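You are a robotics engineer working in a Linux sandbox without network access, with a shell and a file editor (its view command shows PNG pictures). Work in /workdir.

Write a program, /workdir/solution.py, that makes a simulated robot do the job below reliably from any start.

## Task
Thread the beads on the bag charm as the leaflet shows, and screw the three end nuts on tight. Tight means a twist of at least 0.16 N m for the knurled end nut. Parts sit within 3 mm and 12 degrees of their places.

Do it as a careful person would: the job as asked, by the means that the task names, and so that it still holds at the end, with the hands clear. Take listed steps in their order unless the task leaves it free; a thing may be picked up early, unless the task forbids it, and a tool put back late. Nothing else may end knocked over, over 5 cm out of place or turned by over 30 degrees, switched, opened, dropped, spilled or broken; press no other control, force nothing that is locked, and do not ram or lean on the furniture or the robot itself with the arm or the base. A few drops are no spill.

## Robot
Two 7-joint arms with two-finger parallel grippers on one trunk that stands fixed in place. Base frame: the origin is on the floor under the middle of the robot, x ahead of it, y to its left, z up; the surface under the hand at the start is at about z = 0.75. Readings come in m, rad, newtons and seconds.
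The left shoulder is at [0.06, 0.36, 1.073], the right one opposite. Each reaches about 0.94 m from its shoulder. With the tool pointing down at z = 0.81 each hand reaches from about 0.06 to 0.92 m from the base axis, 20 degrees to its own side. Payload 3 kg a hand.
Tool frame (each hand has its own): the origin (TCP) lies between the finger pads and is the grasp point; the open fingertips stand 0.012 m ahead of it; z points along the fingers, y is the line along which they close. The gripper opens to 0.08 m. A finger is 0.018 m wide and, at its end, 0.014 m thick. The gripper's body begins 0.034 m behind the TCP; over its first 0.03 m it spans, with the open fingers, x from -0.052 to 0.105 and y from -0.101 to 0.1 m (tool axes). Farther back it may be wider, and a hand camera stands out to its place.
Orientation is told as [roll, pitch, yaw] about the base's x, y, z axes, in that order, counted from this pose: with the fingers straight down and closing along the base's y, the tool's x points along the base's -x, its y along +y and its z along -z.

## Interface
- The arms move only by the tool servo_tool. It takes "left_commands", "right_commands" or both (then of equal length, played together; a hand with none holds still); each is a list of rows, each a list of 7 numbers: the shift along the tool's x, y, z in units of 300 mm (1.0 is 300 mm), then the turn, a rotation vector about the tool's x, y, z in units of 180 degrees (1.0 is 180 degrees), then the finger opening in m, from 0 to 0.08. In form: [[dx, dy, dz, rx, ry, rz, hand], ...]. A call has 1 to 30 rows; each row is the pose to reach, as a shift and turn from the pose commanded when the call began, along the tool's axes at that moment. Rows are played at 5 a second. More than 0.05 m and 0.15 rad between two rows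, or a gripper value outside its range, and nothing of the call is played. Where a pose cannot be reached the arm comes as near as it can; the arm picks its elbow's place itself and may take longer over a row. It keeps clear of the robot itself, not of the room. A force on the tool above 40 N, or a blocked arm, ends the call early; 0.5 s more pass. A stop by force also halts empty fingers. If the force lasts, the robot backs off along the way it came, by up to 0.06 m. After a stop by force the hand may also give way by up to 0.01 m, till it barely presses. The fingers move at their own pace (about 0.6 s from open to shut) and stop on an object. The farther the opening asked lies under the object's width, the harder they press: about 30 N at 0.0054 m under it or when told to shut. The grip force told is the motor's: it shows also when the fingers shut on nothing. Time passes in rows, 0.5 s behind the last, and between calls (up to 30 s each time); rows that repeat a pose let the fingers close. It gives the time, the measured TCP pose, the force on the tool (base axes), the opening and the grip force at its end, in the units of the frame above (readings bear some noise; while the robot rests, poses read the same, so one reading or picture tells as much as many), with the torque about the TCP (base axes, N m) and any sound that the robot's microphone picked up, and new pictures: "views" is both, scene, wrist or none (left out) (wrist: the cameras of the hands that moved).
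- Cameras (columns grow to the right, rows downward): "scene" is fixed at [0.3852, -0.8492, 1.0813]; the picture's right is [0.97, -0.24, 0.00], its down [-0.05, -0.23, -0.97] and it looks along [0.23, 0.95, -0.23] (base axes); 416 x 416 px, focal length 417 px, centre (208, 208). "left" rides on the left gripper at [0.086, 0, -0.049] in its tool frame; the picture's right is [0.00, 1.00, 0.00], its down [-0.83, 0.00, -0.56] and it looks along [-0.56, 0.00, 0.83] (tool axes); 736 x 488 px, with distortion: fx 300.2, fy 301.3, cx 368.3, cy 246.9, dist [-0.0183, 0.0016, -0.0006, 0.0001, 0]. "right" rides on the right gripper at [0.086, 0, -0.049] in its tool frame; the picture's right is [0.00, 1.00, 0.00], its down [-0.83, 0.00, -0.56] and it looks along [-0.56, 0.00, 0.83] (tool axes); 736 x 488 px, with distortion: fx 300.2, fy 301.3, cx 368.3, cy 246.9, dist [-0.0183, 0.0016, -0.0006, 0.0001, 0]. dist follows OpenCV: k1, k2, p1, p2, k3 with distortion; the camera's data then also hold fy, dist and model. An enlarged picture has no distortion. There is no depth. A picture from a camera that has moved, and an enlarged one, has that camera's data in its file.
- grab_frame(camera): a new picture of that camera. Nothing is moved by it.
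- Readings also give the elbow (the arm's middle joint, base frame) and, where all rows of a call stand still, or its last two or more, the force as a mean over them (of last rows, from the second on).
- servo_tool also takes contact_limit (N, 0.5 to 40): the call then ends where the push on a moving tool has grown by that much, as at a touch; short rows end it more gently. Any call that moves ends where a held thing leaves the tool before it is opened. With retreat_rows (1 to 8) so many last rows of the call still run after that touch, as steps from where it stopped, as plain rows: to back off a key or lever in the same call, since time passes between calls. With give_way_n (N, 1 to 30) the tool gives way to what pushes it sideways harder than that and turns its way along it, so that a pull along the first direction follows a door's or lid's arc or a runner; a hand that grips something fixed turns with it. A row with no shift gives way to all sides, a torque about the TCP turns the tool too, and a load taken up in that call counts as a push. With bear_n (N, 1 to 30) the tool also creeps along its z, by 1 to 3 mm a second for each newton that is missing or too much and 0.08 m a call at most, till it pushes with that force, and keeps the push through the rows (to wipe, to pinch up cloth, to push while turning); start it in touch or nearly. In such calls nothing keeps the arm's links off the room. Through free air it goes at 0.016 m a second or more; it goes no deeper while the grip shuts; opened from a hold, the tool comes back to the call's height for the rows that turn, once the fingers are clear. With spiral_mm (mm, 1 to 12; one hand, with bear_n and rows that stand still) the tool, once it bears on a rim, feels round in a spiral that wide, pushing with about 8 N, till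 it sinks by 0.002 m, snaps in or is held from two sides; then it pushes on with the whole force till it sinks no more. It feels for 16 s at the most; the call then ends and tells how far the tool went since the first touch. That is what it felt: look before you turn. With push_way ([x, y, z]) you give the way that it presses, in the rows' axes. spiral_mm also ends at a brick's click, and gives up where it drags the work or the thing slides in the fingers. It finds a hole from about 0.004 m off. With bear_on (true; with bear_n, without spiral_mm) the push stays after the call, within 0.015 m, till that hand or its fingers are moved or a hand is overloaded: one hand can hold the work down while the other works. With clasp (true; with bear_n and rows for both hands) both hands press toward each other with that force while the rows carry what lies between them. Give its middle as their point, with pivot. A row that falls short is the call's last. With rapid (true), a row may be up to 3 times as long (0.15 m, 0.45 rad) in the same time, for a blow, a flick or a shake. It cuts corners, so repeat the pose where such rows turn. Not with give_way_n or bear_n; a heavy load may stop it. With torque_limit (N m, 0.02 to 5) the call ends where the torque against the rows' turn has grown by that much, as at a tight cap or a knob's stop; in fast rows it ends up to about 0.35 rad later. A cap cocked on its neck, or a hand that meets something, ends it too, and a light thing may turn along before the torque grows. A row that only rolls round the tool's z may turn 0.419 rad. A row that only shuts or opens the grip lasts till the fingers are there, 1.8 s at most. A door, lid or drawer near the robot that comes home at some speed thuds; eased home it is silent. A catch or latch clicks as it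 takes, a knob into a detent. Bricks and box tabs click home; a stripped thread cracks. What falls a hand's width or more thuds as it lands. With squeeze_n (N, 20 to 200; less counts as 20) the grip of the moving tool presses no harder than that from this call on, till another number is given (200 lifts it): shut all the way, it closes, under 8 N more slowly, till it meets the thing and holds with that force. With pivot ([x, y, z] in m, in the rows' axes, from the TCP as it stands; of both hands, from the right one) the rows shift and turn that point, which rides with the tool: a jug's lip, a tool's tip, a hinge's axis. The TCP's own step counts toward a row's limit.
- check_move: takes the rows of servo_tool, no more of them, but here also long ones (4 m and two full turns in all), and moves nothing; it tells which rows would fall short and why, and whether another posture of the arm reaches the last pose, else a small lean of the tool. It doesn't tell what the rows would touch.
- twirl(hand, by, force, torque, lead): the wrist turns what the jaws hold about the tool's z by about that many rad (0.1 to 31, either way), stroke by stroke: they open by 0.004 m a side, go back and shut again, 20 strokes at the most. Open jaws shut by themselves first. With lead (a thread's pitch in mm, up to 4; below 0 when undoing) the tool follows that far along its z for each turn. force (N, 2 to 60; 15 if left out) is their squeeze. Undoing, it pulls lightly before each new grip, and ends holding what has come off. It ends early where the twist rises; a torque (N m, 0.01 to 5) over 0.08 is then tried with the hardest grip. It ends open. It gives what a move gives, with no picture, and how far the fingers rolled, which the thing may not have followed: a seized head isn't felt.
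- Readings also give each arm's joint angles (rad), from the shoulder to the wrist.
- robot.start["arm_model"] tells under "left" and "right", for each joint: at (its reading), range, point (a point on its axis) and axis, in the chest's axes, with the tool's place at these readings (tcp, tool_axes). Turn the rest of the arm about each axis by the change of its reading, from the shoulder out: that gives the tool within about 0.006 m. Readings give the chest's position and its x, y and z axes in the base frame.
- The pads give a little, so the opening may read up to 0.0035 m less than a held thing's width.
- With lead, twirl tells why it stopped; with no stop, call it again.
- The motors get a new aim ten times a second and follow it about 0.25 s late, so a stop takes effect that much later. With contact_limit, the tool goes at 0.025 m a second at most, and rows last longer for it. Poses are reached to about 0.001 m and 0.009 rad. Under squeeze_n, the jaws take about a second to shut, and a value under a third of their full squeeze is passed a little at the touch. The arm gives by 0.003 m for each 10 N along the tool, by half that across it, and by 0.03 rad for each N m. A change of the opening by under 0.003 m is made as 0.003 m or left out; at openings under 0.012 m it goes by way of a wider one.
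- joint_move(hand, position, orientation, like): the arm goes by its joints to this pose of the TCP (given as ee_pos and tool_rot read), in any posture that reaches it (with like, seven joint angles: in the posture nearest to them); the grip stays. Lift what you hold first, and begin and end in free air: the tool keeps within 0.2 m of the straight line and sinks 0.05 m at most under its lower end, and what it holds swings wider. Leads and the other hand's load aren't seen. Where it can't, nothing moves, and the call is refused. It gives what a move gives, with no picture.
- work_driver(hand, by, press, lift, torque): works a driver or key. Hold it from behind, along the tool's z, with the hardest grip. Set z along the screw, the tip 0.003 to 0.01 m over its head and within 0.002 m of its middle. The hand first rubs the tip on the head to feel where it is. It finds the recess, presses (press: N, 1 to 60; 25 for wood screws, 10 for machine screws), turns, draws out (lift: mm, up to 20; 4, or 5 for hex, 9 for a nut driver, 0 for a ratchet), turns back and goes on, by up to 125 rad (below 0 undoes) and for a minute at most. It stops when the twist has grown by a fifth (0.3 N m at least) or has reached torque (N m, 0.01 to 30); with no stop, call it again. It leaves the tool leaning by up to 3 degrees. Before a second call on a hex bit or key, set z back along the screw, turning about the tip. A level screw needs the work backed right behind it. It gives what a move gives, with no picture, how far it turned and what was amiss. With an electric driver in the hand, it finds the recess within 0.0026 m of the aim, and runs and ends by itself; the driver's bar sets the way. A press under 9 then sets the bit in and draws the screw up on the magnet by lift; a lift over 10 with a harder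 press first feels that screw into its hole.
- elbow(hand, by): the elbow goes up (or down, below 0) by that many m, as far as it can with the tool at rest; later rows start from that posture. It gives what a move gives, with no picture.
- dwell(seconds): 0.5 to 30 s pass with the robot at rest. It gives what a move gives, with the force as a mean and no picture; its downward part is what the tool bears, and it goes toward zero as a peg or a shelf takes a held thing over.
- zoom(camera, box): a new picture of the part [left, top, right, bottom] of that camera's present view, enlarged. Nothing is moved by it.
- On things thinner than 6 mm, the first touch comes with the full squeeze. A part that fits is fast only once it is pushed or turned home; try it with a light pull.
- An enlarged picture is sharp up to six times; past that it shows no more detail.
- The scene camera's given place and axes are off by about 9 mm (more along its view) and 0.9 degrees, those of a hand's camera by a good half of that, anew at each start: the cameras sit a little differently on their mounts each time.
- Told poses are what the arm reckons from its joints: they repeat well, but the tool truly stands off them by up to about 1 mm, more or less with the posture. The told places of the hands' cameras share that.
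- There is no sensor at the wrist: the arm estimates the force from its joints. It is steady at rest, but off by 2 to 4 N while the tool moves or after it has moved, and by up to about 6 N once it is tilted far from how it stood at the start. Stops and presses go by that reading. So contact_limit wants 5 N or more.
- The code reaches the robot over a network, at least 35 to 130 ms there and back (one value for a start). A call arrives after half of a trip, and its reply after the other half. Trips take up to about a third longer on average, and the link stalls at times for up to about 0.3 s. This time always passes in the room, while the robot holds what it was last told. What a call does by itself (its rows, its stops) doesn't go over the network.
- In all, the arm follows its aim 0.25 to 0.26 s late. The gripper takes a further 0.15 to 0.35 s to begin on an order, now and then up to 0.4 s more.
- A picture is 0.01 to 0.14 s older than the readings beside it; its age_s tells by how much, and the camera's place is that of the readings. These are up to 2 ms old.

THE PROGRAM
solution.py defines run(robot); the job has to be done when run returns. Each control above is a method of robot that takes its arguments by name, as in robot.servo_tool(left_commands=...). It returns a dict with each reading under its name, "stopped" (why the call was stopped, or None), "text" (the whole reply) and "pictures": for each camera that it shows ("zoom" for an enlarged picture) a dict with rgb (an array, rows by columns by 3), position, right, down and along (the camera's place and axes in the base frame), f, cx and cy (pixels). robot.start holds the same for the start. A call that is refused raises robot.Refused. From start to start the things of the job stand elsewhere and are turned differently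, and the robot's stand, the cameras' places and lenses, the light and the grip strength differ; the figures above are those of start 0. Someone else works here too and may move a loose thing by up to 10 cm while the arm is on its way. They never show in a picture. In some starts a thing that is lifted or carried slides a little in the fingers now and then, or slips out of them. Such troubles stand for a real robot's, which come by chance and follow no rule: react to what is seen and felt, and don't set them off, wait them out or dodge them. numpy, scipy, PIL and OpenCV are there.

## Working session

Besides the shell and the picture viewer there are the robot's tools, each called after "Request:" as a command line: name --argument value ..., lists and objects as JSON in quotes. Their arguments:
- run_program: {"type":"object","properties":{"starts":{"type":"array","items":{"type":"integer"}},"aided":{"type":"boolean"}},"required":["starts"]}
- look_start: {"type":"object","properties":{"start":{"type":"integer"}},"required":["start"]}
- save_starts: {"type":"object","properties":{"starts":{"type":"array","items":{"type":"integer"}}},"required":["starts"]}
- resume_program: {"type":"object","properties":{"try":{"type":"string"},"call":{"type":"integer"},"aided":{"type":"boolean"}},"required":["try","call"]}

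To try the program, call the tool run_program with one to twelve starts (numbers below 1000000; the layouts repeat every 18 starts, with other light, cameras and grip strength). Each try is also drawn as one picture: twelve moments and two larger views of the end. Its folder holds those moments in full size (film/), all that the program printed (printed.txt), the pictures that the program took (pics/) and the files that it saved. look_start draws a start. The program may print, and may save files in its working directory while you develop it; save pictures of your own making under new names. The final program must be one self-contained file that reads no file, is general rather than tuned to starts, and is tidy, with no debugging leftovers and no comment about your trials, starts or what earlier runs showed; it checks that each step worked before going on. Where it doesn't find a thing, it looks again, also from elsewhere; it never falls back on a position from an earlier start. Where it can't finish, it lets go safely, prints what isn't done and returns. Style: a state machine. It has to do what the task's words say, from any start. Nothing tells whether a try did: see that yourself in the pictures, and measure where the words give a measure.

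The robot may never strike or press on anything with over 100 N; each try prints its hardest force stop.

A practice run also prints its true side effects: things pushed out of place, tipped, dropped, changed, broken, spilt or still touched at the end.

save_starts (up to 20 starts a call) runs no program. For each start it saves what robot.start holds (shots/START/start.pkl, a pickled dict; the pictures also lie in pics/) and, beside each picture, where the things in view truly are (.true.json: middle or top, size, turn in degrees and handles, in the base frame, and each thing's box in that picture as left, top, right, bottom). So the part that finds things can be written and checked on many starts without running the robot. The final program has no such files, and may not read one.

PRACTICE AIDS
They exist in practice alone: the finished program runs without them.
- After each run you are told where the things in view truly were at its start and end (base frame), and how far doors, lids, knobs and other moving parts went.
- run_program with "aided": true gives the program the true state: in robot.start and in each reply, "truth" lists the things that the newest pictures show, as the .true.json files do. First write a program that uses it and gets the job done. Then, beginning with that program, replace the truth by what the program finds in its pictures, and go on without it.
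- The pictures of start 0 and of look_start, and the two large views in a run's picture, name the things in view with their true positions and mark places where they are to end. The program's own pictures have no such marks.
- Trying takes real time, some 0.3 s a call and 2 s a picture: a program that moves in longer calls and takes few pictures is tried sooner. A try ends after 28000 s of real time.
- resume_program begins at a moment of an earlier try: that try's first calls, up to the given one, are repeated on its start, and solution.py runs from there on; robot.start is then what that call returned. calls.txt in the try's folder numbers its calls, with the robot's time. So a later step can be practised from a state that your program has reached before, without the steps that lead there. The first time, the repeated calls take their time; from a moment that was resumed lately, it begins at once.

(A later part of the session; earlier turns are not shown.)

Request:
run_program --starts '[100,101,102,103,104,105,106,107,108,109,110,111]'

```text
start 100: the program ran to its end; ended at 989 s after 490 calls; force stops 0; side effects: none; picture: runs/025_start100/film.png
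truly, at the start (base frame, m): barrel bead middle [0.744, 0.191, 0.767], turned -117.0 degrees; barrel bead middle [0.776, -0.126, 0.768], turned -103.0 degrees; barrel bead middle [0.826, 0.345, 0.769], turned -29.0 degrees; barrel bead middle [0.806, -0.167, 0.768], turned -86.0 degrees; barrel bead middle [0.895, 0.274, 0.755], turned 75.0 degrees; barrel bead middle [0.813, 0.019, 0.769], turned 84.0 degrees; barrel bead middle [0.78, 0.354, 0.769], turned 172.0 degrees; barrel bead middle [0.684, -0.213, 0.755], turned -155.0 degrees; barrel bead middle [0.876, 0.195, 0.768], turned 85.0 degrees; barrel bead middle [0.6, 0.018, 0.758], turned 90.0 degrees; knurled end nut middle [0.704, 0.158, 0.769], turned -176.0 degrees; knurled end nut middle [0.68, 0.1, 0.769], turned -90.0 degrees; knurled end nut middle [0.675, 0.045, 0.769], turned -90.0 degrees; charm bar middle [0.76, 0.1, 0.817], turned -90.0 degrees; charm work board middle [0.75, 0.1, 0.779], turned -90.0 degrees; pink t-shirt middle [0.725, -0.438, 0.776], its own corners (two of the hem, then the upper outer ends) [[0.67, -0.461, 0.756], [0.696, -0.414, 0.752], [0.734, -0.471, 0.751], [0.724, -0.292, 0.757]], the middle of its top edge [0.765, -0.399, 0.752], 20% lying open
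truly, at the end (base frame, m): barrel bead middle [0.761, 0.135, 0.815], turned 92.0 degrees; barrel bead middle [0.76, 0.065, 0.827], turned -109.0 degrees; barrel bead middle [0.76, 0.066, 0.84], turned -41.0 degrees; barrel bead middle [0.76, 0.134, 0.827], turned -86.0 degrees; barrel bead middle [0.761, 0.1, 0.827], turned 35.0 degrees; barrel bead middle [0.76, 0.099, 0.84], turned 62.0 degrees; barrel bead middle [0.76, 0.135, 0.84], turned 150.0 degrees; barrel bead middle [0.759, 0.065, 0.815], turned -151.0 degrees; barrel bead middle [0.76, 0.1, 0.816], turned -138.0 degrees; barrel bead middle [0.76, 0.099, 0.855], turned -42.0 degrees; knurled end nut middle [0.76, 0.135, 0.854], turned -32.0 degrees; knurled end nut middle [0.76, 0.1, 0.869], turned -126.0 degrees; knurled end nut middle [0.76, 0.065, 0.854], turned -129.0 degrees; pink t-shirt middle [0.725, -0.438, 0.776], its own corners (two of the hem, then the upper outer ends) [[0.67, -0.461, 0.756], [0.696, -0.414, 0.752], [0.734, -0.471, 0.751], [0.724, -0.292, 0.757]], the middle of its top edge [0.765, -0.399, 0.752], 20% lying open
All beads are threaded and the end nuts are tight.

start 101: the program ran to its end; ended at 783 s after 381 calls; force stops 0; side effects: none; picture: runs/025_start101/film.png
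truly, at the start (base frame, m): barrel bead middle [0.738, 0.27, 0.767], turned -34.0 degrees; barrel bead middle [0.681, -0.03, 0.768], turned 140.0 degrees; barrel bead middle [0.573, 0.216, 0.769], turned -79.0 degrees; barrel bead middle [0.813, -0.174, 0.768], turned -128.0 degrees; barrel bead middle [0.719, 0.237, 0.767], turned -65.0 degrees; barrel bead middle [0.793, -0.005, 0.769], turned -5.0 degrees; barrel bead middle [0.79, 0.336, 0.769], turned 171.0 degrees; barrel bead middle [0.683, -0.138, 0.767], turned 15.0 degrees; barrel bead middle [0.781, 0.25, 0.768], turned -126.0 degrees; barrel bead middle [0.628, -0.086, 0.769], turned -57.0 degrees; knurled end nut middle [0.584, 0.266, 0.769], turned 156.0 degrees; knurled end nut middle [0.586, 0.112, 0.769], turned -33.0 degrees; knurled end nut middle [0.582, 0.034, 0.769], turned 167.0 degrees; charm bar middle [0.71, 0.1, 0.817], turned -90.0 degrees; charm work board middle [0.7, 0.1, 0.779], turned -90.0 degrees
truly, at the end (base frame, m): barrel bead middle [0.711, 0.1, 0.827], turned -36.0 degrees; barrel bead middle [0.711, 0.1, 0.816], turned 158.0 degrees; barrel bead middle [0.71, 0.101, 0.855], turned -112.0 degrees; barrel bead middle [0.71, 0.065, 0.827], turned -124.0 degrees; barrel bead middle [0.709, 0.135, 0.815], turned -31.0 degrees; barrel bead middle [0.71, 0.101, 0.84], turned 22.0 degrees; barrel bead middle [0.71, 0.136, 0.84], turned 177.0 degrees; barrel bead middle [0.709, 0.065, 0.815], turned 20.0 degrees; barrel bead middle [0.71, 0.135, 0.827], turned -89.0 degrees; barrel bead middle [0.71, 0.065, 0.84], turned -87.0 degrees; knurled end nut middle [0.71, 0.135, 0.854], turned 145.0 degrees; knurled end nut middle [0.71, 0.1, 0.869], turned -34.0 degrees; knurled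 end nut middle [0.71, 0.065, 0.854], turned 166.0 degrees; pink t-shirt middle [0.675, -0.438, 0.776], its own corners (two of the hem, then the upper outer ends) [[0.62, -0.461, 0.756], [0.645, -0.414, 0.752], [0.684, -0.472, 0.751], [0.673, -0.292, 0.757]], the middle of its top edge [0.714, -0.4, 0.752], 20% lying open
All beads are threaded and the end nuts are tight.

start 102: the program ran to its end; ended at 846 s after 389 calls; force stops 0; side effects: none; picture: runs/025_start102/film.png
truly, at the start (base frame, m): barrel bead middle [0.686, 0.104, 0.767], turned -47.0 degrees; barrel bead middle [0.654, -0.205, 0.768], turned 28.0 degrees; barrel bead middle [0.541, 0.086, 0.769], turned -98.0 degrees; barrel bead middle [0.608, -0.221, 0.768], turned 18.0 degrees; barrel bead middle [0.676, 0.151, 0.767], turned 66.0 degrees; barrel bead middle [0.757, -0.134, 0.769], turned 151.0 degrees; barrel bead middle [0.739, 0.264, 0.769], turned -27.0 degrees; barrel bead middle [0.733, -0.246, 0.767], turned 88.0 degrees; barrel bead middle [0.773, 0.216, 0.768], turned -36.0 degrees; barrel bead middle [0.537, -0.062, 0.769], turned -93.0 degrees; knurled end nut middle [0.583, 0.047, 0.769], turned 77.0 degrees; knurled end nut middle [0.58, 0.0, 0.769], turned -90.0 degrees; knurled end nut middle [0.579, -0.083, 0.769], turned 26.0 degrees; charm bar middle [0.66, 0.0, 0.817], turned -90.0 degrees; charm work board middle [0.65, 0.0, 0.779], turned -90.0 degrees
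truly, at the end (base frame, m): barrel bead middle [0.661, 0.001, 0.827], turned -28.0 degrees; barrel bead middle [0.661, 0.0, 0.816], turned 30.0 degrees; barrel bead middle [0.661, 0.036, 0.84], turned -98.0 degrees; barrel bead middle [0.66, -0.035, 0.827], turned 22.0 degrees; barrel bead middle [0.66, 0.035, 0.815], turned 65.0 degrees; barrel bead middle [0.661, 0.001, 0.84], turned 132.0 degrees; barrel bead middle [0.661, 0.0, 0.855], turned 29.0 degrees; barrel bead middle [0.66, -0.034, 0.815], turned 92.0 degrees; barrel bead middle [0.661, 0.036, 0.827], turned -38.0 degrees; barrel bead middle [0.66, -0.035, 0.84], turned -109.0 degrees; knurled end nut middle [0.66, 0.035, 0.854], turned 74.0 degrees; knurled end nut middle [0.66, 0.0, 0.869], turned 35.0 degrees; knurled end nut middle [0.66, -0.035, 0.854], turned 101.0 degrees; pink t-shirt middle [0.625, -0.538, 0.776], its own corners (two of the hem, then the upper outer ends) [[0.57, -0.561, 0.756], [0.595, -0.514, 0.752], [0.634, -0.572, 0.751], [0.623, -0.392, 0.757]], the middle of its top edge [0.664, -0.5, 0.752], 20% lying open
All beads are threaded and the end nuts are tight.

start 103: the program ran to its end; ended at 1218 s after 489 calls; force stops 0; side effects: none; picture: runs/025_start103/film.png
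truly, at the start (base frame, m): barrel bead middle [0.715, 0.228, 0.767], turned 95.0 degrees; barrel bead middle [0.777, -0.097, 0.768], turned 163.0 degrees; barrel bead middle [0.535, 0.228, 0.769], turned -164.0 degrees; barrel bead middle [0.6, -0.181, 0.768], turned -3.0 degrees; barrel bead middle [0.662, 0.17, 0.767], turned 113.0 degrees; barrel bead middle [0.643, -0.074, 0.769], turned 162.0 degrees; barrel bead middle [0.718, 0.346, 0.758], turned -178.0 degrees; barrel bead middle [0.682, -0.19, 0.767], turned -149.0 degrees; barrel bead middle [0.665, 0.218, 0.768], turned 180.0 degrees; barrel bead middle [0.554, -0.062, 0.769], turned 140.0 degrees; knurled end nut middle [0.556, 0.194, 0.769], turned 150.0 degrees; knurled end nut middle [0.576, 0.082, 0.769], turned 141.0 degrees; knurled end nut middle [0.566, -0.121, 0.769], turned 105.0 degrees; charm bar middle [0.66, 0.05, 0.817], turned -90.0 degrees; pink t-shirt middle [0.625, -0.488, 0.776], its own corners (two of the hem, then the upper outer ends) [[0.57, -0.511, 0.756], [0.596, -0.464, 0.752], [0.634, -0.521, 0.751], [0.624, -0.342, 0.757]], the middle of its top edge [0.665, -0.45, 0.752], 20% lying open; charm work board middle [0.65, 0.05, 0.779], turned -90.0 degrees
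truly, at the end (base frame, m): barrel bead middle [0.66, 0.051, 0.827], turned 86.0 degrees; barrel bead middle [0.659, 0.085, 0.827], turned -166.0 degrees; barrel bead middle [0.659, 0.085, 0.84], turned -173.0 degrees; barrel bead middle [0.66, 0.015, 0.827], turned 17.0 degrees; barrel bead middle [0.661, 0.086, 0.815], turned 103.0 degrees; barrel bead middle [0.66, 0.051, 0.84], turned 156.0 degrees; barrel bead middle [0.66, 0.051, 0.855], turned -25.0 degrees; barrel bead middle [0.659, 0.016, 0.815], turned -154.0 degrees; barrel bead middle [0.66, 0.051, 0.816], turned 170.0 degrees; barrel bead middle [0.66, 0.015, 0.84], turned 124.0 degrees; knurled end nut middle [0.66, 0.085, 0.854], turned -147.0 degrees; knurled end nut middle [0.66, 0.05, 0.869], turned -101.0 degrees; knurled end nut middle [0.66, 0.015, 0.854], turned 121.0 degrees; pink t-shirt middle [0.625, -0.488, 0.776], its own corners (two of the hem, then the upper outer ends) [[0.57, -0.511, 0.756], [0.596, -0.464, 0.752], [0.634, -0.521, 0.751], [0.624, -0.342, 0.757]], the middle of its top edge [0.665, -0.45, 0.752], 20% lying open
All beads are threaded and the end nuts are tight.

start 104: the program ran to its end; ended at 983 s after 488 calls; force stops 0; side effects: none; picture: runs/025_start104/film.png
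truly, at the start (base frame, m): barrel bead middle [0.841, 0.1, 0.767], turned -155.0 degrees; barrel bead middle [0.833, -0.089, 0.768], turned -8.0 degrees; barrel bead middle [0.592, 0.1, 0.758], turned -76.0 degrees; barrel bead middle [0.622, -0.23, 0.768], turned -66.0 degrees; barrel bead middle [0.85, 0.136, 0.767], turned 158.0 degrees; barrel bead middle [0.756, -0.213, 0.769], turned -90.0 degrees; barrel bead middle [0.711, 0.29, 0.757], turned -96.0 degrees; barrel bead middle [0.689, -0.221, 0.767], turned 21.0 degrees; barrel bead middle [0.754, 0.146, 0.768], turned -39.0 degrees; barrel bead middle [0.647, -0.093, 0.769], turned -56.0 degrees; knurled end nut middle [0.686, 0.137, 0.769], turned 146.0 degrees; knurled end nut middle [0.68, 0.0, 0.769], turned -90.0 degrees; knurled end nut middle [0.695, -0.107, 0.769], turned 36.0 degrees; charm bar middle [0.76, 0.0, 0.817], turned -90.0 degrees; charm work board middle [0.75, 0.0, 0.779], turned -90.0 degrees; pink t-shirt middle [0.725, -0.538, 0.776], its own corners (two of the hem, then the upper outer ends) [[0.67, -0.561, 0.756], [0.696, -0.514, 0.752], [0.734, -0.571, 0.751], [0.724, -0.392, 0.757]], the middle of its top edge [0.765, -0.499, 0.752], 20% lying open
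truly, at the end (base frame, m): barrel bead middle [0.76, 0.0, 0.827], turned 157.0 degrees; barrel bead middle [0.761, 0.0, 0.816], turned 42.0 degrees; barrel bead middle [0.76, 0.0, 0.855], turned -179.0 degrees; barrel bead middle [0.761, -0.034, 0.827], turned -20.0 degrees; barrel bead middle [0.76, 0.036, 0.815], turned 122.0 degrees; barrel bead middle [0.76, 0.0, 0.84], turned -90.0 degrees; barrel bead middle [0.761, 0.035, 0.84], turned -67.0 degrees; barrel bead middle [0.761, -0.035, 0.815], turned 9.0 degrees; barrel bead middle [0.761, 0.035, 0.827], turned -37.0 degrees; barrel bead middle [0.761, -0.035, 0.84], turned -53.0 degrees; knurled end nut middle [0.76, 0.035, 0.854], turned 157.0 degrees; knurled end nut middle [0.76, 0.0, 0.869], turned 27.0 degrees; knurled end nut middle [0.76, -0.035, 0.854], turned 115.0 degrees
Setback: the fingers did not close on the gold part
All beads are threaded and the end nuts are tight.

start 105: the program ran to its end; ended at 1098 s after 513 calls; force stops 0; side effects: none; picture: runs/025_start105/film.png
truly, at the start (base frame, m): barrel bead middle [0.851, 0.201, 0.767], turned 169.0 degrees; barrel bead middle [0.755, -0.22, 0.768], turned 93.0 degrees; barrel bead middle [0.634, 0.234, 0.769], turned -176.0 degrees; barrel bead middle [0.849, -0.249, 0.768], turned -79.0 degrees; barrel bead middle [0.889, 0.088, 0.755], turned 14.0 degrees; barrel bead middle [0.839, -0.208, 0.769], turned -54.0 degrees; barrel bead middle [0.809, 0.236, 0.769], turned 128.0 degrees; barrel bead middle [0.612, -0.21, 0.755], turned -140.0 degrees; barrel bead middle [0.745, 0.157, 0.768], turned 111.0 degrees; barrel bead middle [0.639, -0.144, 0.769], turned -33.0 degrees; knurled end nut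 middle [0.71, 0.047, 0.769], turned -86.0 degrees; knurled end nut middle [0.68, 0.0, 0.769], turned -90.0 degrees; knurled end nut middle [0.665, -0.082, 0.769], turned 94.0 degrees; charm bar middle [0.76, 0.0, 0.817], turned -90.0 degrees; charm work board middle [0.75, 0.0, 0.779], turned -90.0 degrees
truly, at the end (base frame, m): barrel bead middle [0.76, 0.035, 0.815], turned 112.0 degrees; barrel bead middle [0.76, -0.035, 0.827], turned 98.0 degrees; barrel bead middle [0.76, 0.0, 0.855], turned -170.0 degrees; barrel bead middle [0.761, 0.035, 0.827], turned -83.0 degrees; barrel bead middle [0.76, 0.0, 0.827], turned 154.0 degrees; barrel bead middle [0.761, 0.0, 0.84], turned -72.0 degrees; barrel bead middle [0.761, 0.035, 0.84], turned 96.0 degrees; barrel bead middle [0.759, -0.035, 0.815], turned -91.0 degrees; barrel bead middle [0.76, 0.001, 0.816], turned 104.0 degrees; barrel bead middle [0.76, -0.035, 0.84], turned -38.0 degrees; knurled end nut middle [0.76, 0.035, 0.854], turned -117.0 degrees; knurled end nut middle [0.76, 0.0, 0.869], turned 31.0 degrees; knurled end nut middle [0.76, -0.035, 0.854], turned 167.0 degrees
Setback: the fingers did not close on the red part
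All beads are threaded and the end nuts are tight.

start 106: the program ran to its end; ended at 839 s after 410 calls; force stops 0; side effects: none; picture: runs/025_start106/film.png
truly, at the start (base frame, m): barrel bead middle [0.797, 0.21, 0.767], turned 100.0 degrees; barrel bead middle [0.685, -0.108, 0.768], turned 18.0 degrees; barrel bead middle [0.787, 0.395, 0.757], turned 81.0 degrees; barrel bead middle [0.669, -0.051, 0.768], turned -137.0 degrees; barrel bead middle [0.812, 0.266, 0.767], turned 57.0 degrees; barrel bead middle [0.809, -0.013, 0.769], turned -96.0 degrees; barrel bead middle [0.665, 0.283, 0.769], turned -176.0 degrees; barrel bead middle [0.712, -0.169, 0.767], turned -155.0 degrees; barrel bead middle [0.679, 0.316, 0.768], turned -102.0 degrees; barrel bead middle [0.583, -0.032, 0.769], turned -83.0 degrees; knurled end nut middle [0.624, 0.212, 0.769], turned -67.0 degrees; knurled end nut middle [0.611, 0.127, 0.769], turned -59.0 degrees; knurled end nut middle [0.618, -0.003, 0.769], turned 102.0 degrees; charm bar middle [0.71, 0.1, 0.817], turned -90.0 degrees; charm work board middle [0.7, 0.1, 0.779], turned -90.0 degrees; pink t-shirt middle [0.675, -0.438, 0.776], its own corners (two of the hem, then the upper outer ends) [[0.62, -0.461, 0.756], [0.645, -0.414, 0.752], [0.684, -0.472, 0.751], [0.673, -0.292, 0.757]], the middle of its top edge [0.714, -0.4, 0.752], 20% lying open
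truly, at the end (base frame, m): barrel bead middle [0.709, 0.135, 0.815], turned 71.0 degrees; barrel bead middle [0.71, 0.064, 0.827], turned 24.0 degrees; barrel bead middle [0.709, 0.134, 0.84], turned -50.0 degrees; barrel bead middle [0.709, 0.1, 0.816], turned -120.0 degrees; barrel bead middle [0.711, 0.1, 0.827], turned 40.0 degrees; barrel bead middle [0.711, 0.099, 0.84], turned -53.0 degrees; barrel bead middle [0.71, 0.064, 0.84], turned 164.0 degrees; barrel bead middle [0.71, 0.065, 0.815], turned -145.0 degrees; barrel bead middle [0.709, 0.134, 0.827], turned -67.0 degrees; barrel bead middle [0.71, 0.099, 0.855], turned -66.0 degrees; knurled end nut middle [0.71, 0.135, 0.854], turned -73.0 degrees; knurled end nut middle [0.71, 0.1, 0.869], turned -63.0 degrees; knurled end nut middle [0.71, 0.065, 0.854], turned 175.0 degrees; pink t-shirt middle [0.675, -0.438, 0.776], its own corners (two of the hem, then the upper outer ends) [[0.62, -0.461, 0.756], [0.645, -0.414, 0.752], [0.684, -0.472, 0.751], [0.673, -0.292, 0.757]], the middle of its top edge [0.714, -0.4, 0.752], 20% lying open
All beads are threaded and the end nuts are tight.

start 107: the program ran to its end; ended at 957 s after 455 calls; force stops 0; side effects: none; picture: runs/025_start107/film.png
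truly, at the start (base frame, m): barrel bead middle [0.791, 0.239, 0.755], turned -102.0 degrees; barrel bead middle [0.795, -0.111, 0.758], turned -94.0 degrees; barrel bead middle [0.585, 0.208, 0.769], turned 96.0 degrees; barrel bead middle [0.642, -0.197, 0.756], turned 39.0 degrees; barrel bead middle [0.683, 0.212, 0.767], turned 66.0 degrees; barrel bead middle [0.7, -0.07, 0.769], turned -45.0 degrees; barrel bead middle [0.576, 0.358, 0.769], turned -49.0 degrees; barrel bead middle [0.603, -0.106, 0.767], turned 114.0 degrees; barrel bead middle [0.627, 0.235, 0.768], turned 129.0 degrees; barrel bead middle [0.529, -0.104, 0.769], turned 25.0 degrees; knurled end nut middle [0.564, 0.262, 0.769], turned 118.0 degrees; knurled end nut middle [0.575, 0.116, 0.769], turned 6.0 degrees; knurled end nut middle [0.586, -0.039, 0.769], turned -134.0 degrees; charm bar middle [0.66, 0.1, 0.817], turned -90.0 degrees; charm work board middle [0.65, 0.1, 0.779], turned -90.0 degrees; pink t-shirt middle [0.625, -0.438, 0.776], its own corners (two of the hem, then the upper outer ends) [[0.57, -0.461, 0.756], [0.595, -0.414, 0.752], [0.634, -0.472, 0.751], [0.623, -0.292, 0.757]], the middle of its top edge [0.664, -0.4, 0.752], 20% lying open
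truly, at the end (base frame, m): barrel bead middle [0.661, 0.1, 0.827], turned -166.0 degrees; barrel bead middle [0.661, 0.065, 0.827], turned -60.0 degrees; barrel bead middle [0.661, 0.065, 0.84], turned 96.0 degrees; barrel bead middle [0.66, 0.135, 0.827], turned 169.0 degrees; barrel bead middle [0.661, 0.135, 0.815], turned 73.0 degrees; barrel bead middle [0.661, 0.1, 0.84], turned -30.0 degrees; barrel bead middle [0.66, 0.135, 0.84], turned -87.0 degrees; barrel bead middle [0.66, 0.065, 0.815], turned 97.0 degrees; barrel bead middle [0.661, 0.1, 0.816], turned 125.0 degrees; barrel bead middle [0.66, 0.099, 0.855], turned 65.0 degrees; knurled end nut middle [0.66, 0.135, 0.854], turned 103.0 degrees; knurled end nut middle [0.66, 0.1, 0.869], turned -15.0 degrees; knurled end nut middle [0.66, 0.065, 0.854], turned -67.0 degrees; pink t-shirt middle [0.625, -0.438, 0.776], its own corners (two of the hem, then the upper outer ends) [[0.57, -0.461, 0.756], [0.595, -0.414, 0.752], [0.634, -0.472, 0.751], [0.623, -0.292, 0.757]], the middle of its top edge [0.664, -0.4, 0.752], 20% lying open; charm bar middle [0.66, 0.1, 0.817], turned -90.0 degrees; shipping label middle [0.655, -0.66, 0.825], turned -90.0 degrees
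All beads are threaded and the end nuts are tight.

start 108: the program ran to its end; ended at 960 s after 457 calls; force stops 0; side effects: none; picture: runs/025_start108/film.png
truly, at the start (base frame, m): barrel bead middle [0.835, 0.161, 0.755], turned -72.0 degrees; barrel bead middle [0.752, -0.201, 0.768], turned 118.0 degrees; barrel bead middle [0.637, 0.246, 0.758], turned -179.0 degrees; barrel bead middle [0.582, -0.307, 0.768], turned 122.0 degrees; barrel bead middle [0.635, 0.041, 0.767], turned -94.0 degrees; barrel bead middle [0.65, -0.187, 0.769], turned -7.0 degrees; barrel bead middle [0.551, 0.202, 0.769], turned 172.0 degrees; barrel bead middle [0.695, -0.32, 0.767], turned -174.0 degrees; barrel bead middle [0.758, 0.096, 0.768], turned 175.0 degrees; barrel bead middle [0.544, -0.209, 0.769], turned -35.0 degrees; knurled end nut middle [0.576, 0.091, 0.769], turned 75.0 degrees; knurled end nut middle [0.521, -0.106, 0.769], turned -134.0 degrees; knurled end nut middle [0.558, -0.174, 0.769], turned 31.0 degrees; charm bar middle [0.66, -0.05, 0.817], turned -90.0 degrees; pink t-shirt middle [0.625, -0.588, 0.776], its own corners (two of the hem, then the upper outer ends) [[0.57, -0.611, 0.756], [0.596, -0.564, 0.752], [0.634, -0.621, 0.751], [0.624, -0.442, 0.757]], the middle of its top edge [0.665, -0.55, 0.752], 20% lying open; charm work board middle [0.65, -0.05, 0.779], turned -90.0 degrees
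truly, at the end (base frame, m): barrel bead middle [0.66, -0.05, 0.827], turned -48.0 degrees; barrel bead middle [0.661, -0.085, 0.827], turned 123.0 degrees; barrel bead middle [0.66, -0.05, 0.855], turned -160.0 degrees; barrel bead middle [0.66, -0.014, 0.827], turned 152.0 degrees; barrel bead middle [0.659, -0.014, 0.815], turned -82.0 degrees; barrel bead middle [0.66, -0.051, 0.84], turned -1.0 degrees; barrel bead middle [0.66, -0.014, 0.84], turned 152.0 degrees; barrel bead middle [0.66, -0.085, 0.815], turned -34.0 degrees; barrel bead middle [0.66, -0.05, 0.816], turned 167.0 degrees; barrel bead middle [0.661, -0.085, 0.84], turned -28.0 degrees; knurled end nut middle [0.66, -0.015, 0.854], turned 87.0 degrees; knurled end nut middle [0.66, -0.05, 0.869], turned 5.0 degrees; knurled end nut middle [0.66, -0.085, 0.854], turned 49.0 degrees; pink t-shirt middle [0.625, -0.588, 0.776], its own corners (two of the hem, then the upper outer ends) [[0.57, -0.611, 0.756], [0.596, -0.564, 0.752], [0.634, -0.621, 0.751], [0.624, -0.442, 0.757]], the middle of its top edge [0.665, -0.55, 0.752], 20% lying open
Setback: the fingers came down on something
All beads are threaded and the end nuts are tight.

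start 109: the program ran to its end; ended at 931 s after 444 calls; force stops 0; side effects: none; picture: runs/025_start109/film.png
truly, at the start (base frame, m): barrel bead middle [0.793, 0.211, 0.767], turned 167.0 degrees; barrel bead middle [0.775, -0.043, 0.768], turned 48.0 degrees; barrel bead middle [0.667, 0.268, 0.769], turned 10.0 degrees; barrel bead middle [0.719, -0.028, 0.768], turned -177.0 degrees; barrel bead middle [0.832, 0.163, 0.767], turned 16.0 degrees; barrel bead middle [0.861, -0.072, 0.769], turned -131.0 degrees; barrel bead middle [0.703, 0.243, 0.769], turned -105.0 degrees; barrel bead middle [0.627, -0.173, 0.767], turned -83.0 degrees; barrel bead middle [0.74, 0.243, 0.768], turned 23.0 degrees; barrel bead middle [0.611, -0.028, 0.757], turned -15.0 degrees; knurled end nut middle [0.675, 0.105, 0.769], turned -90.0 degrees; knurled end nut middle [0.665, 0.068, 0.769], turned 37.0 degrees; knurled end nut middle [0.666, -0.054, 0.769], turned 104.0 degrees; charm bar middle [0.76, 0.05, 0.817], turned -90.0 degrees; pink t-shirt middle [0.725, -0.488, 0.776], its own corners (two of the hem, then the upper outer ends) [[0.67, -0.511, 0.756], [0.696, -0.464, 0.752], [0.734, -0.521, 0.751], [0.724, -0.342, 0.757]], the middle of its top edge [0.765, -0.449, 0.752], 20% lying open
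truly, at the end (base frame, m): barrel bead middle [0.76, 0.085, 0.815], turned 158.0 degrees; barrel bead middle [0.759, 0.015, 0.827], turned 24.0 degrees; barrel bead middle [0.76, 0.086, 0.84], turned 6.0 degrees; barrel bead middle [0.76, 0.051, 0.816], turned -68.0 degrees; barrel bead middle [0.76, 0.051, 0.827], turned 38.0 degrees; barrel bead middle [0.76, 0.051, 0.84], turned -142.0 degrees; barrel bead middle [0.759, 0.015, 0.84], turned -116.0 degrees; barrel bead middle [0.76, 0.015, 0.815], turned -59.0 degrees; barrel bead middle [0.76, 0.086, 0.827], turned 7.0 degrees; barrel bead middle [0.76, 0.051, 0.855], turned -68.0 degrees; knurled end nut middle [0.76, 0.086, 0.854], turned -77.0 degrees; knurled end nut middle [0.76, 0.051, 0.869], turned 32.0 degrees; knurled end nut middle [0.76, 0.016, 0.854], turned 143.0 degrees; pink t-shirt middle [0.725, -0.488, 0.776], its own corners (two of the hem, then the upper outer ends) [[0.67, -0.511, 0.756], [0.696, -0.464, 0.752], [0.734, -0.521, 0.751], [0.724, -0.342, 0.757]], the middle of its top edge [0.765, -0.449, 0.752], 20% lying open
All beads are threaded and the end nuts are tight.

start 110: the program ran to its end; ended at 833 s after 383 calls; force stops 0; side effects: none; picture: runs/025_start110/film.png
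truly, at the start (base frame, m): barrel bead middle [0.713, 0.312, 0.767], turned 108.0 degrees; barrel bead middle [0.794, -0.129, 0.756], turned 90.0 degrees; barrel bead middle [0.608, 0.371, 0.769], turned -173.0 degrees; barrel bead middle [0.542, -0.151, 0.768], turned -167.0 degrees; barrel bead middle [0.795, 0.272, 0.755], turned 142.0 degrees; barrel bead middle [0.737, -0.052, 0.769], turned -147.0 degrees; barrel bead middle [0.748, 0.337, 0.769], turned 9.0 degrees; barrel bead middle [0.642, -0.135, 0.767], turned -78.0 degrees; barrel bead middle [0.661, 0.228, 0.768], turned 107.0 degrees; barrel bead middle [0.533, -0.092, 0.769], turned -170.0 degrees; knurled end nut middle [0.57, 0.261, 0.769], turned 61.0 degrees; knurled end nut middle [0.561, 0.071, 0.769], turned 6.0 degrees; knurled end nut middle [0.592, 0.01, 0.769], turned 167.0 degrees; charm bar middle [0.66, 0.1, 0.817], turned -90.0 degrees; charm work board middle [0.65, 0.1, 0.779], turned -90.0 degrees; pink t-shirt middle [0.625, -0.438, 0.776], its own corners (two of the hem, then the upper outer ends) [[0.57, -0.461, 0.756], [0.596, -0.414, 0.752], [0.634, -0.471, 0.751], [0.624, -0.292, 0.757]], the middle of its top edge [0.665, -0.4, 0.752], 20% lying open
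truly, at the end (base frame, m): barrel bead middle [0.661, 0.136, 0.815], turned 83.0 degrees; barrel bead middle [0.66, 0.135, 0.827], turned 139.0 degrees; barrel bead middle [0.66, 0.135, 0.84], turned 158.0 degrees; barrel bead middle [0.661, 0.066, 0.827], turned -143.0 degrees; barrel bead middle [0.66, 0.101, 0.827], turned 82.0 degrees; barrel bead middle [0.66, 0.101, 0.84], turned -158.0 degrees; barrel bead middle [0.66, 0.101, 0.855], turned -7.0 degrees; barrel bead middle [0.66, 0.066, 0.815], turned -67.0 degrees; barrel bead middle [0.66, 0.101, 0.816], turned 83.0 degrees; barrel bead middle [0.661, 0.066, 0.84], turned -180.0 degrees; knurled end nut middle [0.66, 0.136, 0.854], turned 52.0 degrees; knurled end nut middle [0.66, 0.101, 0.869], turned 98.0 degrees; knurled end nut middle [0.66, 0.066, 0.854], turned -124.0 degrees; pink t-shirt middle [0.625, -0.438, 0.776], its own corners (two of the hem, then the upper outer ends) [[0.57, -0.461, 0.756], [0.596, -0.414, 0.752], [0.634, -0.471, 0.751], [0.624, -0.292, 0.757]], the middle of its top edge [0.665, -0.4, 0.752], 20% lying open; charm bar middle [0.66, 0.101, 0.817], turned -90.0 degrees; shipping label middle [0.655, -0.66, 0.825], turned -90.0 degrees
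All beads are threaded and the end nuts are tight.

start 111: the program ran to its end; ended at 848 s after 417 calls; force stops 0; side effects: none; picture: runs/025_start111/film.png
truly, at the start (base frame, m): barrel bead middle [0.672, 0.19, 0.767], turned 117.0 degrees; barrel bead middle [0.678, -0.197, 0.768], turned 95.0 degrees; barrel bead middle [0.752, 0.251, 0.769], turned 154.0 degrees; barrel bead middle [0.592, -0.257, 0.768], turned 15.0 degrees; barrel bead middle [0.797, 0.143, 0.757], turned 86.0 degrees; barrel bead middle [0.756, -0.219, 0.769], turned -123.0 degrees; barrel bead middle [0.635, 0.257, 0.769], turned 61.0 degrees; barrel bead middle [0.691, -0.273, 0.767], turned 41.0 degrees; barrel bead middle [0.669, 0.143, 0.768], turned -148.0 degrees; barrel bead middle [0.496, -0.103, 0.757], turned 90.0 degrees; knurled end nut middle [0.568, 0.112, 0.769], turned 12.0 degrees; knurled end nut middle [0.58, 0.0, 0.769], turned -90.0 degrees; knurled end nut middle [0.579, -0.116, 0.769], turned -42.0 degrees; charm bar middle [0.66, 0.0, 0.817], turned -90.0 degrees; pink t-shirt middle [0.625, -0.538, 0.776], its own corners (two of the hem, then the upper outer ends) [[0.57, -0.561, 0.756], [0.596, -0.514, 0.752], [0.634, -0.571, 0.751], [0.624, -0.392, 0.757]], the middle of its top edge [0.665, -0.5, 0.752], 20% lying open; charm work board middle [0.65, 0.0, 0.779], turned -90.0 degrees
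truly, at the end (base frame, m): barrel bead middle [0.661, 0.036, 0.815], turned 108.0 degrees; barrel bead middle [0.66, -0.034, 0.827], turned 93.0 degrees; barrel bead middle [0.66, 0.036, 0.84], turned 126.0 degrees; barrel bead middle [0.66, 0.036, 0.827], turned 18.0 degrees; barrel bead middle [0.66, 0.001, 0.827], turned 12.0 degrees; barrel bead middle [0.66, 0.001, 0.84], turned -109.0 degrees; barrel bead middle [0.66, -0.034, 0.84], turned 58.0 degrees; barrel bead middle [0.661, -0.035, 0.815], turned 25.0 degrees; barrel bead middle [0.66, 0.001, 0.816], turned -151.0 degrees; barrel bead middle [0.66, 0.001, 0.855], turned 136.0 degrees; knurled end nut middle [0.66, 0.036, 0.854], turned 21.0 degrees; knurled end nut middle [0.66, 0.001, 0.869], turned -116.0 degrees; knurled end nut middle [0.66, -0.034, 0.854], turned -21.0 degrees; pink t-shirt middle [0.625, -0.538, 0.776], its own corners (two of the hem, then the upper outer ends) [[0.57, -0.561, 0.756], [0.596, -0.514, 0.752], [0.634, -0.571, 0.751], [0.624, -0.392, 0.757]], the middle of its top edge [0.665, -0.5, 0.752], 20% lying open
All beads are threaded and the end nuts are tight.
```

```bash
cd /workdir; cmp solution.py dev/sol.py && echo same; cmp solution.py runs/025_start100/solution.py && echo same_as_run; ls runs/025_start100 runs/025_start100/film; tail -12 runs/025_start100/calls.txt; for s in $(seq 100 111); do echo -n "$s twirls: "; grep -c twirl runs/025_start$s/calls.txt; done; python3 -c "
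from PIL import Image
import glob
print(Image.open('runs/025_start100/film.png').size,[Image.open(f).size for f in sorted(glob.glob('runs/025_start100/film/*'))][-3:])"
```

```text
same
same_as_run
runs/025_start100:
calls.txt
film
film.png
pics
printed.txt
solution.py

runs/025_start100/film:
00_0s.png
01_37s.png
02_77s.png
03_117s.png
04_165s.png
05_228s.png
06_354s.png
07_493s.png
08_644s.png
09_758s.png
10_890s.png
11_989s.png
479 945.9 s servo_tool
480 949.9 s servo_tool
481 953.7 s servo_tool
482 957.6 s servo_tool
483 961.4 s servo_tool
484 966.1 s servo_tool
485 967.2 s servo_tool
486 971.0 s servo_tool
487 983.5 s twirl
488 985.0 s servo_tool
489 985.1 s zoom
490 988.5 s servo_tool
100 twirls: 3
101 twirls: 3
102 twirls: 5
103 twirls: 14
104 twirls: 3
105 twirls: 6
106 twirls: 3
107 twirls: 6
108 twirls: 3
109 twirls: 5
110 twirls: 3
111 twirls: 3
(1280, 1000) [(640, 400), (640, 400), (640, 400)]
```

View /workdir/runs/025_start108/film.png

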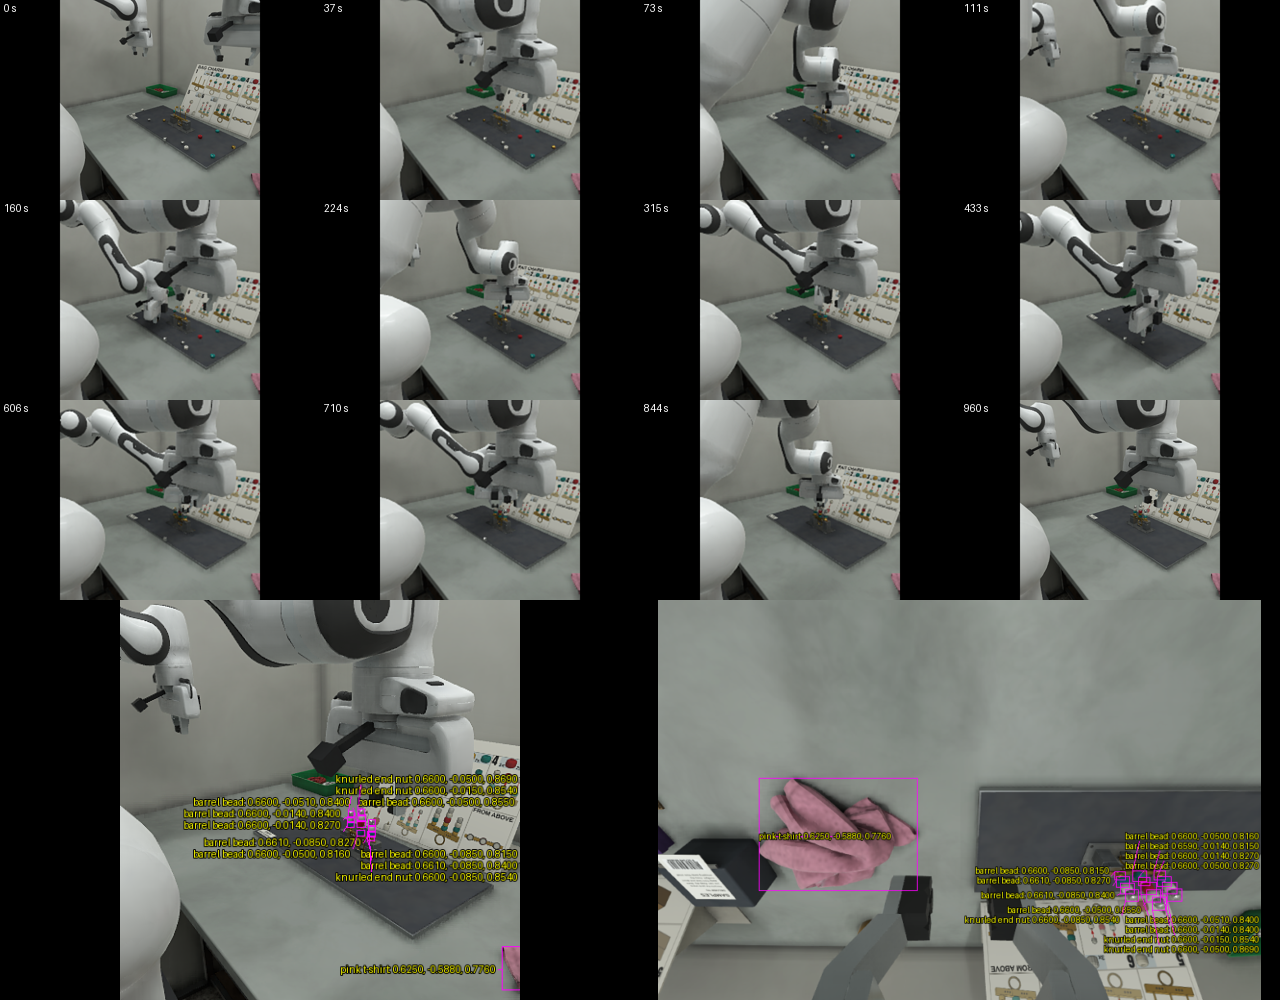

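```bash
cd /workdir; cat > dev/t_end.py <<'EOF'
import sys,glob,cv2,numpy as np
tiles=[]
for d in sorted(glob.glob(f'runs/{sys.argv[1]}_start*')):
    calls=[l.split() for l in open(d+'/calls.txt')]
    groups=[];last=-99;zoomed=True
    for c in calls:
        if c[-1]=='twirl':
            if zoomed: groups.append([])
            groups[-1].append(round(float(c[1])-prev,1)); zoomed=False
        if c[-1]=='zoom': zoomed=True
        prev=float(c[1])
    print(d[-3:],groups)
    f=sorted(glob.glob(d+'/pics/*_zoom.png'),key=lambda f:int(f.split('/')[-1].split('_')[0]))[-1]
    im=cv2.resize(cv2.imread(f),(400,265),interpolation=cv2.INTER_AREA); cv2.putText(im,d[-3:],(4,20),0,0.7,(0,255,255),2); tiles.append(im)
tiles+=[tiles[0]*0]*(-len(tiles)%4)
cv2.imwrite('dev/v1.png',np.vstack([np.hstack(tiles[i:i+4]) for i in range(0,len(tiles),4)]))
EOF
python3 dev/t_end.py 025
```

```text
100 [[12.6], [12.4], [12.5]]
101 [[12.3], [12.4], [12.4]]
102 [[16.6, 12.6], [8.4, 16.2], [16.1]]
103 [[7.8, 8.4, 16.0, 15.9, 15.6, 16.2], [7.8, 7.8, 16.2], [7.8, 15.4, 15.4, 15.4, 14.2]]
104 [[16.4], [16.6], [16.3]]
105 [[16.6], [16.6, 16.1, 14.9], [16.5, 16.2]]
106 [[12.9], [12.5], [14.2]]
107 [[16.4, 16.4], [8.3, 16.5, 12.1], [16.5]]
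108 [[12.8], [13.0], [12.8]]
109 [[7.8, 12.7], [8.4, 12.5], [16.3]]
110 [[12.2], [13.0], [12.7]]
111 [[16.3], [16.8], [16.5]]
```

View /workdir/dev/v1.png

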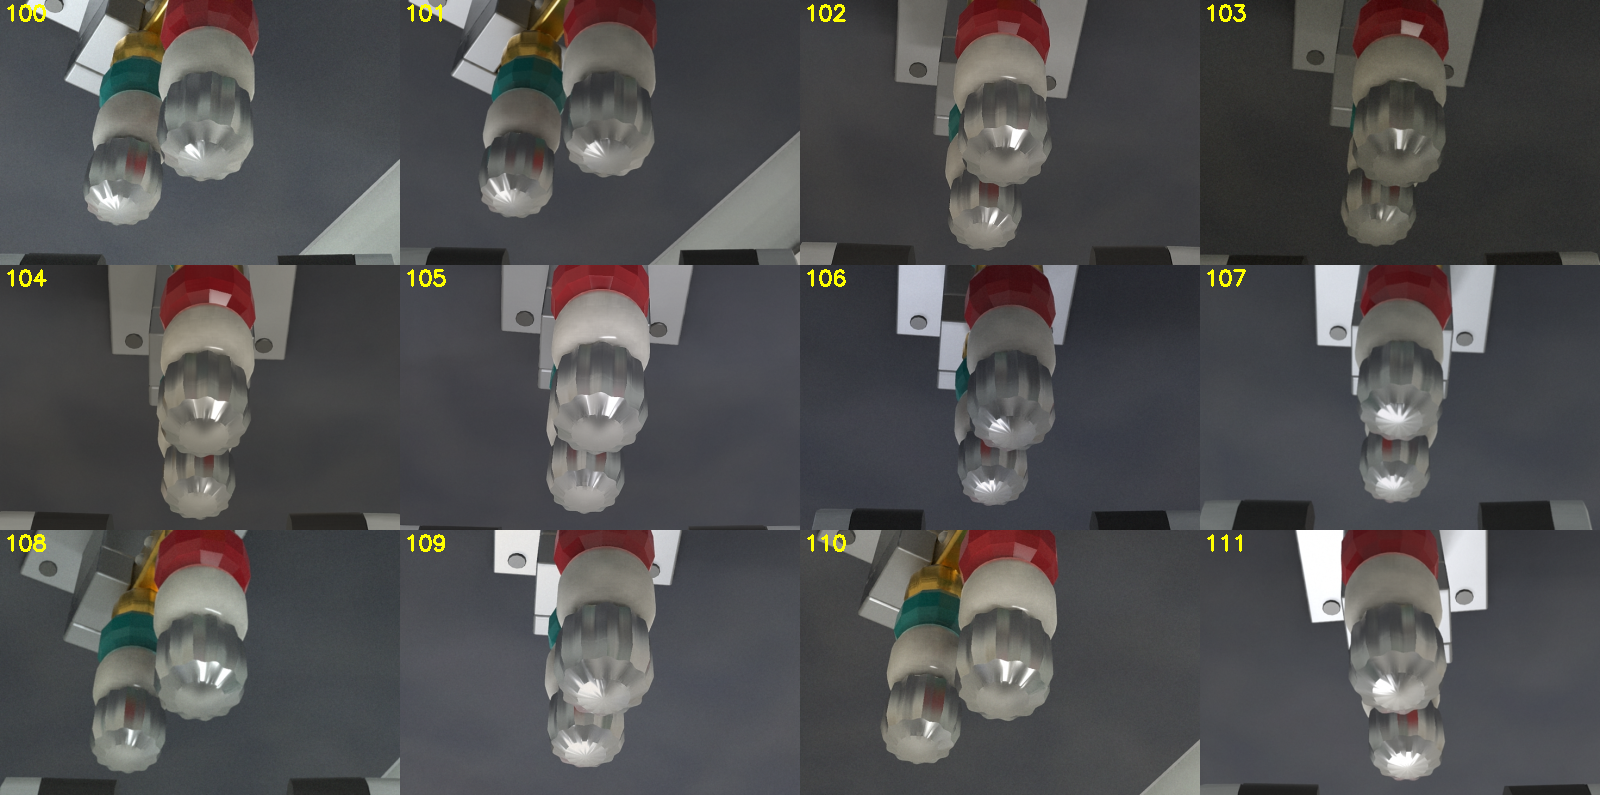

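```bash
cd /workdir; grep -h -A1 "reply twirl" runs/02[02]_start*/log.txt | grep -v "^--" | paste - - | sed -E 's/.*gap [0-9.]+ //; s/ +[0-9.]+ #[0-9]+ +/ || /' | sed -E 's/[0-9]\.[0-9]+ rad/X rad/' | cut -c1-230 | sort | uniq -c | sort -rn | head -20; grep -h -B1 -A1 "reply twirl" runs/022_start48/log.txt | cut -c1-260 | head -30
```

```text
     29 fingers rolled: 1.204 / strokes: 2	 || SCREW   
      8 fingers rolled: 1.204 / strokes: 3	 || SCREW   
      5 fingers rolled: 1.204 / strokes: 2	 || torque 0.2 False
      5 fingers rolled: 1.204 / strokes: 2	 || torque 0.17 False
      5 fingers rolled: 0.035 / strokes: 2 / stopped: the twist at the wrist rose to the torque asked for	 || torque 0.2 True
      5 fingers rolled: 0.035 / strokes: 2 / stopped: the twist at the wrist rose to the torque asked for	 || CONFIRM (0, 'nut')  
      4 fingers rolled: 0.035 / strokes: 2 / stopped: the twist at the wrist rose to the torque asked for	 || CONFIRM (-1, 'nut')  
      3 fingers rolled: 1.204 / strokes: 2	 || torque 0.185 False
      3 fingers rolled: 0.035 / strokes: 2 / stopped: the twist at the wrist rose to the torque asked for	 || CONFIRM (1, 'nut')  
      2 fingers rolled: 0.209 / strokes: 2 / stopped: the twist at the wrist rose to the torque asked for	 || CONFIRM (1, 'nut')  
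      1 fingers rolled: 1.204 / strokes: 3	1455.8 #716    torque 0.185 False
      1 fingers rolled: 1.204 / strokes: 3	1069.7 #499    torque 0.17 False
      1 fingers rolled: 1.204 / strokes: 3	 || torque 0.185 False
      1 fingers rolled: 1.204 / strokes: 2	1419.4 #709    torque 0.2 False
      1 fingers rolled: 1.204 / strokes: 2	1189.7 #623    torque 0.165 False
      1 fingers rolled: 1.204 / strokes: 2	1162.5 #616    torque 0.17 False
      1 fingers rolled: 1.204 / strokes: 2	1134.4 #609    torque 0.17 False
      1 fingers rolled: 1.204 / strokes: 2	1106.8 #602    torque 0.185 False
      1 fingers rolled: 1.204 / strokes: 2	1079.9 #595    torque 0.2 False
      1 fingers rolled: 1.204 / strokes: 2	1052.9 #521 SCREW   
 579.0 #340 TIGHTEN   
 597.1 #343    reply twirl [0.6606, -0.0342, 0.862] [0.1, 1.1, -0.2] gap 0.0222 fingers rolled: 0.035 / strokes: 2 / stopped: the twist at the wrist rose to the torque asked for
 597.1 #343    torque 0.2 True
--
 627.0 #363 TIGHTEN   
 638.0 #366    reply twirl [0.6607, 0.0358, 0.8624] [1.2, 0.9, 0.3] gap 0.0222 fingers rolled: 1.204 / strokes: 2
 638.0 #366    torque 0.2 False
--
 653.8 #370 TIGHTEN   
 666.1 #373    reply twirl [0.6604, 0.0358, 0.8625] [0.3, -0.5, -0.1] gap 0.0222 fingers rolled: 1.204 / strokes: 2
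 666.1 #373    torque 0.185 False
--
 682.5 #377 TIGHTEN   
 695.5 #380    reply twirl [0.6604, 0.0357, 0.8626] [0.4, 1.7, 0.5] gap 0.0222 fingers rolled: 1.204 / strokes: 2
 695.5 #380    torque 0.17 False
--
 711.1 #384 TIGHTEN   
 723.4 #387    reply twirl [0.6606, 0.0359, 0.8625] [1.2, 0.1, 0.6] gap 0.0222 fingers rolled: 1.204 / strokes: 2
 723.4 #387    torque 0.17 False
--
 740.0 #391 TIGHTEN   
 752.3 #394    reply twirl [0.6607, 0.0358, 0.8622] [-0.3, 1.0, 1.2] gap 0.0222 fingers rolled: 1.204 / strokes: 2
 752.3 #394    torque 0.165 False
--
 768.6 #398 TIGHTEN   
 786.3 #401    reply twirl [0.6601, 0.0357, 0.8627] [0.7, 0.8, 0.0] gap 0.0222 fingers rolled: 0.035 / strokes: 2 / stopped: the twist at the wrist rose to the torque asked for
 786.3 #401    torque 0.165 True
--
 914.0 #444 TIGHTEN   
 932.1 #447    reply twirl [0.6598, 0.0015, 0.8769] [1.2, -0.1, -0.3] gap 0.0222 fingers rolled: 0.035 / strokes: 2 / stopped: the twist at the wrist rose to the torque asked for
```

```bash
cd /workdir; cat > dev/t_setb.py <<'EOF'
import sys,glob,cv2,numpy as np
rows=[]
for d in sys.argv[1:]:
    d='runs/'+d
    calls=[l.split() for l in open(d+'/calls.txt')]
    z=[int(c[0]) for c in calls if c[-1]=='zoom']
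    fs=sorted(glob.glob(d+'/pics/*_zoom.png'),key=lambda f:int(f.split('/')[-1].split('_')[0]))
    tiles=[i for i in range(len(z)-3) if z[i+3]-z[i]==3]
    print(d,[z[i] for i in tiles])
    i=tiles[2]
    ims=[fs[i-2],fs[i-1]]+fs[i+8:i+10]
    rows.append(np.hstack([cv2.resize(cv2.imread(f),(400,265),interpolation=cv2.INTER_AREA) for f in ims]))
cv2.imwrite('dev/v2.png',np.vstack(rows))
EOF
python3 dev/t_setb.py 025_start104 025_start105 025_start108
```

```text
runs/025_start104 [23, 29, 45, 51]
runs/025_start105 [23, 29, 269, 275]
runs/025_start108 [22, 28, 69, 75]
```

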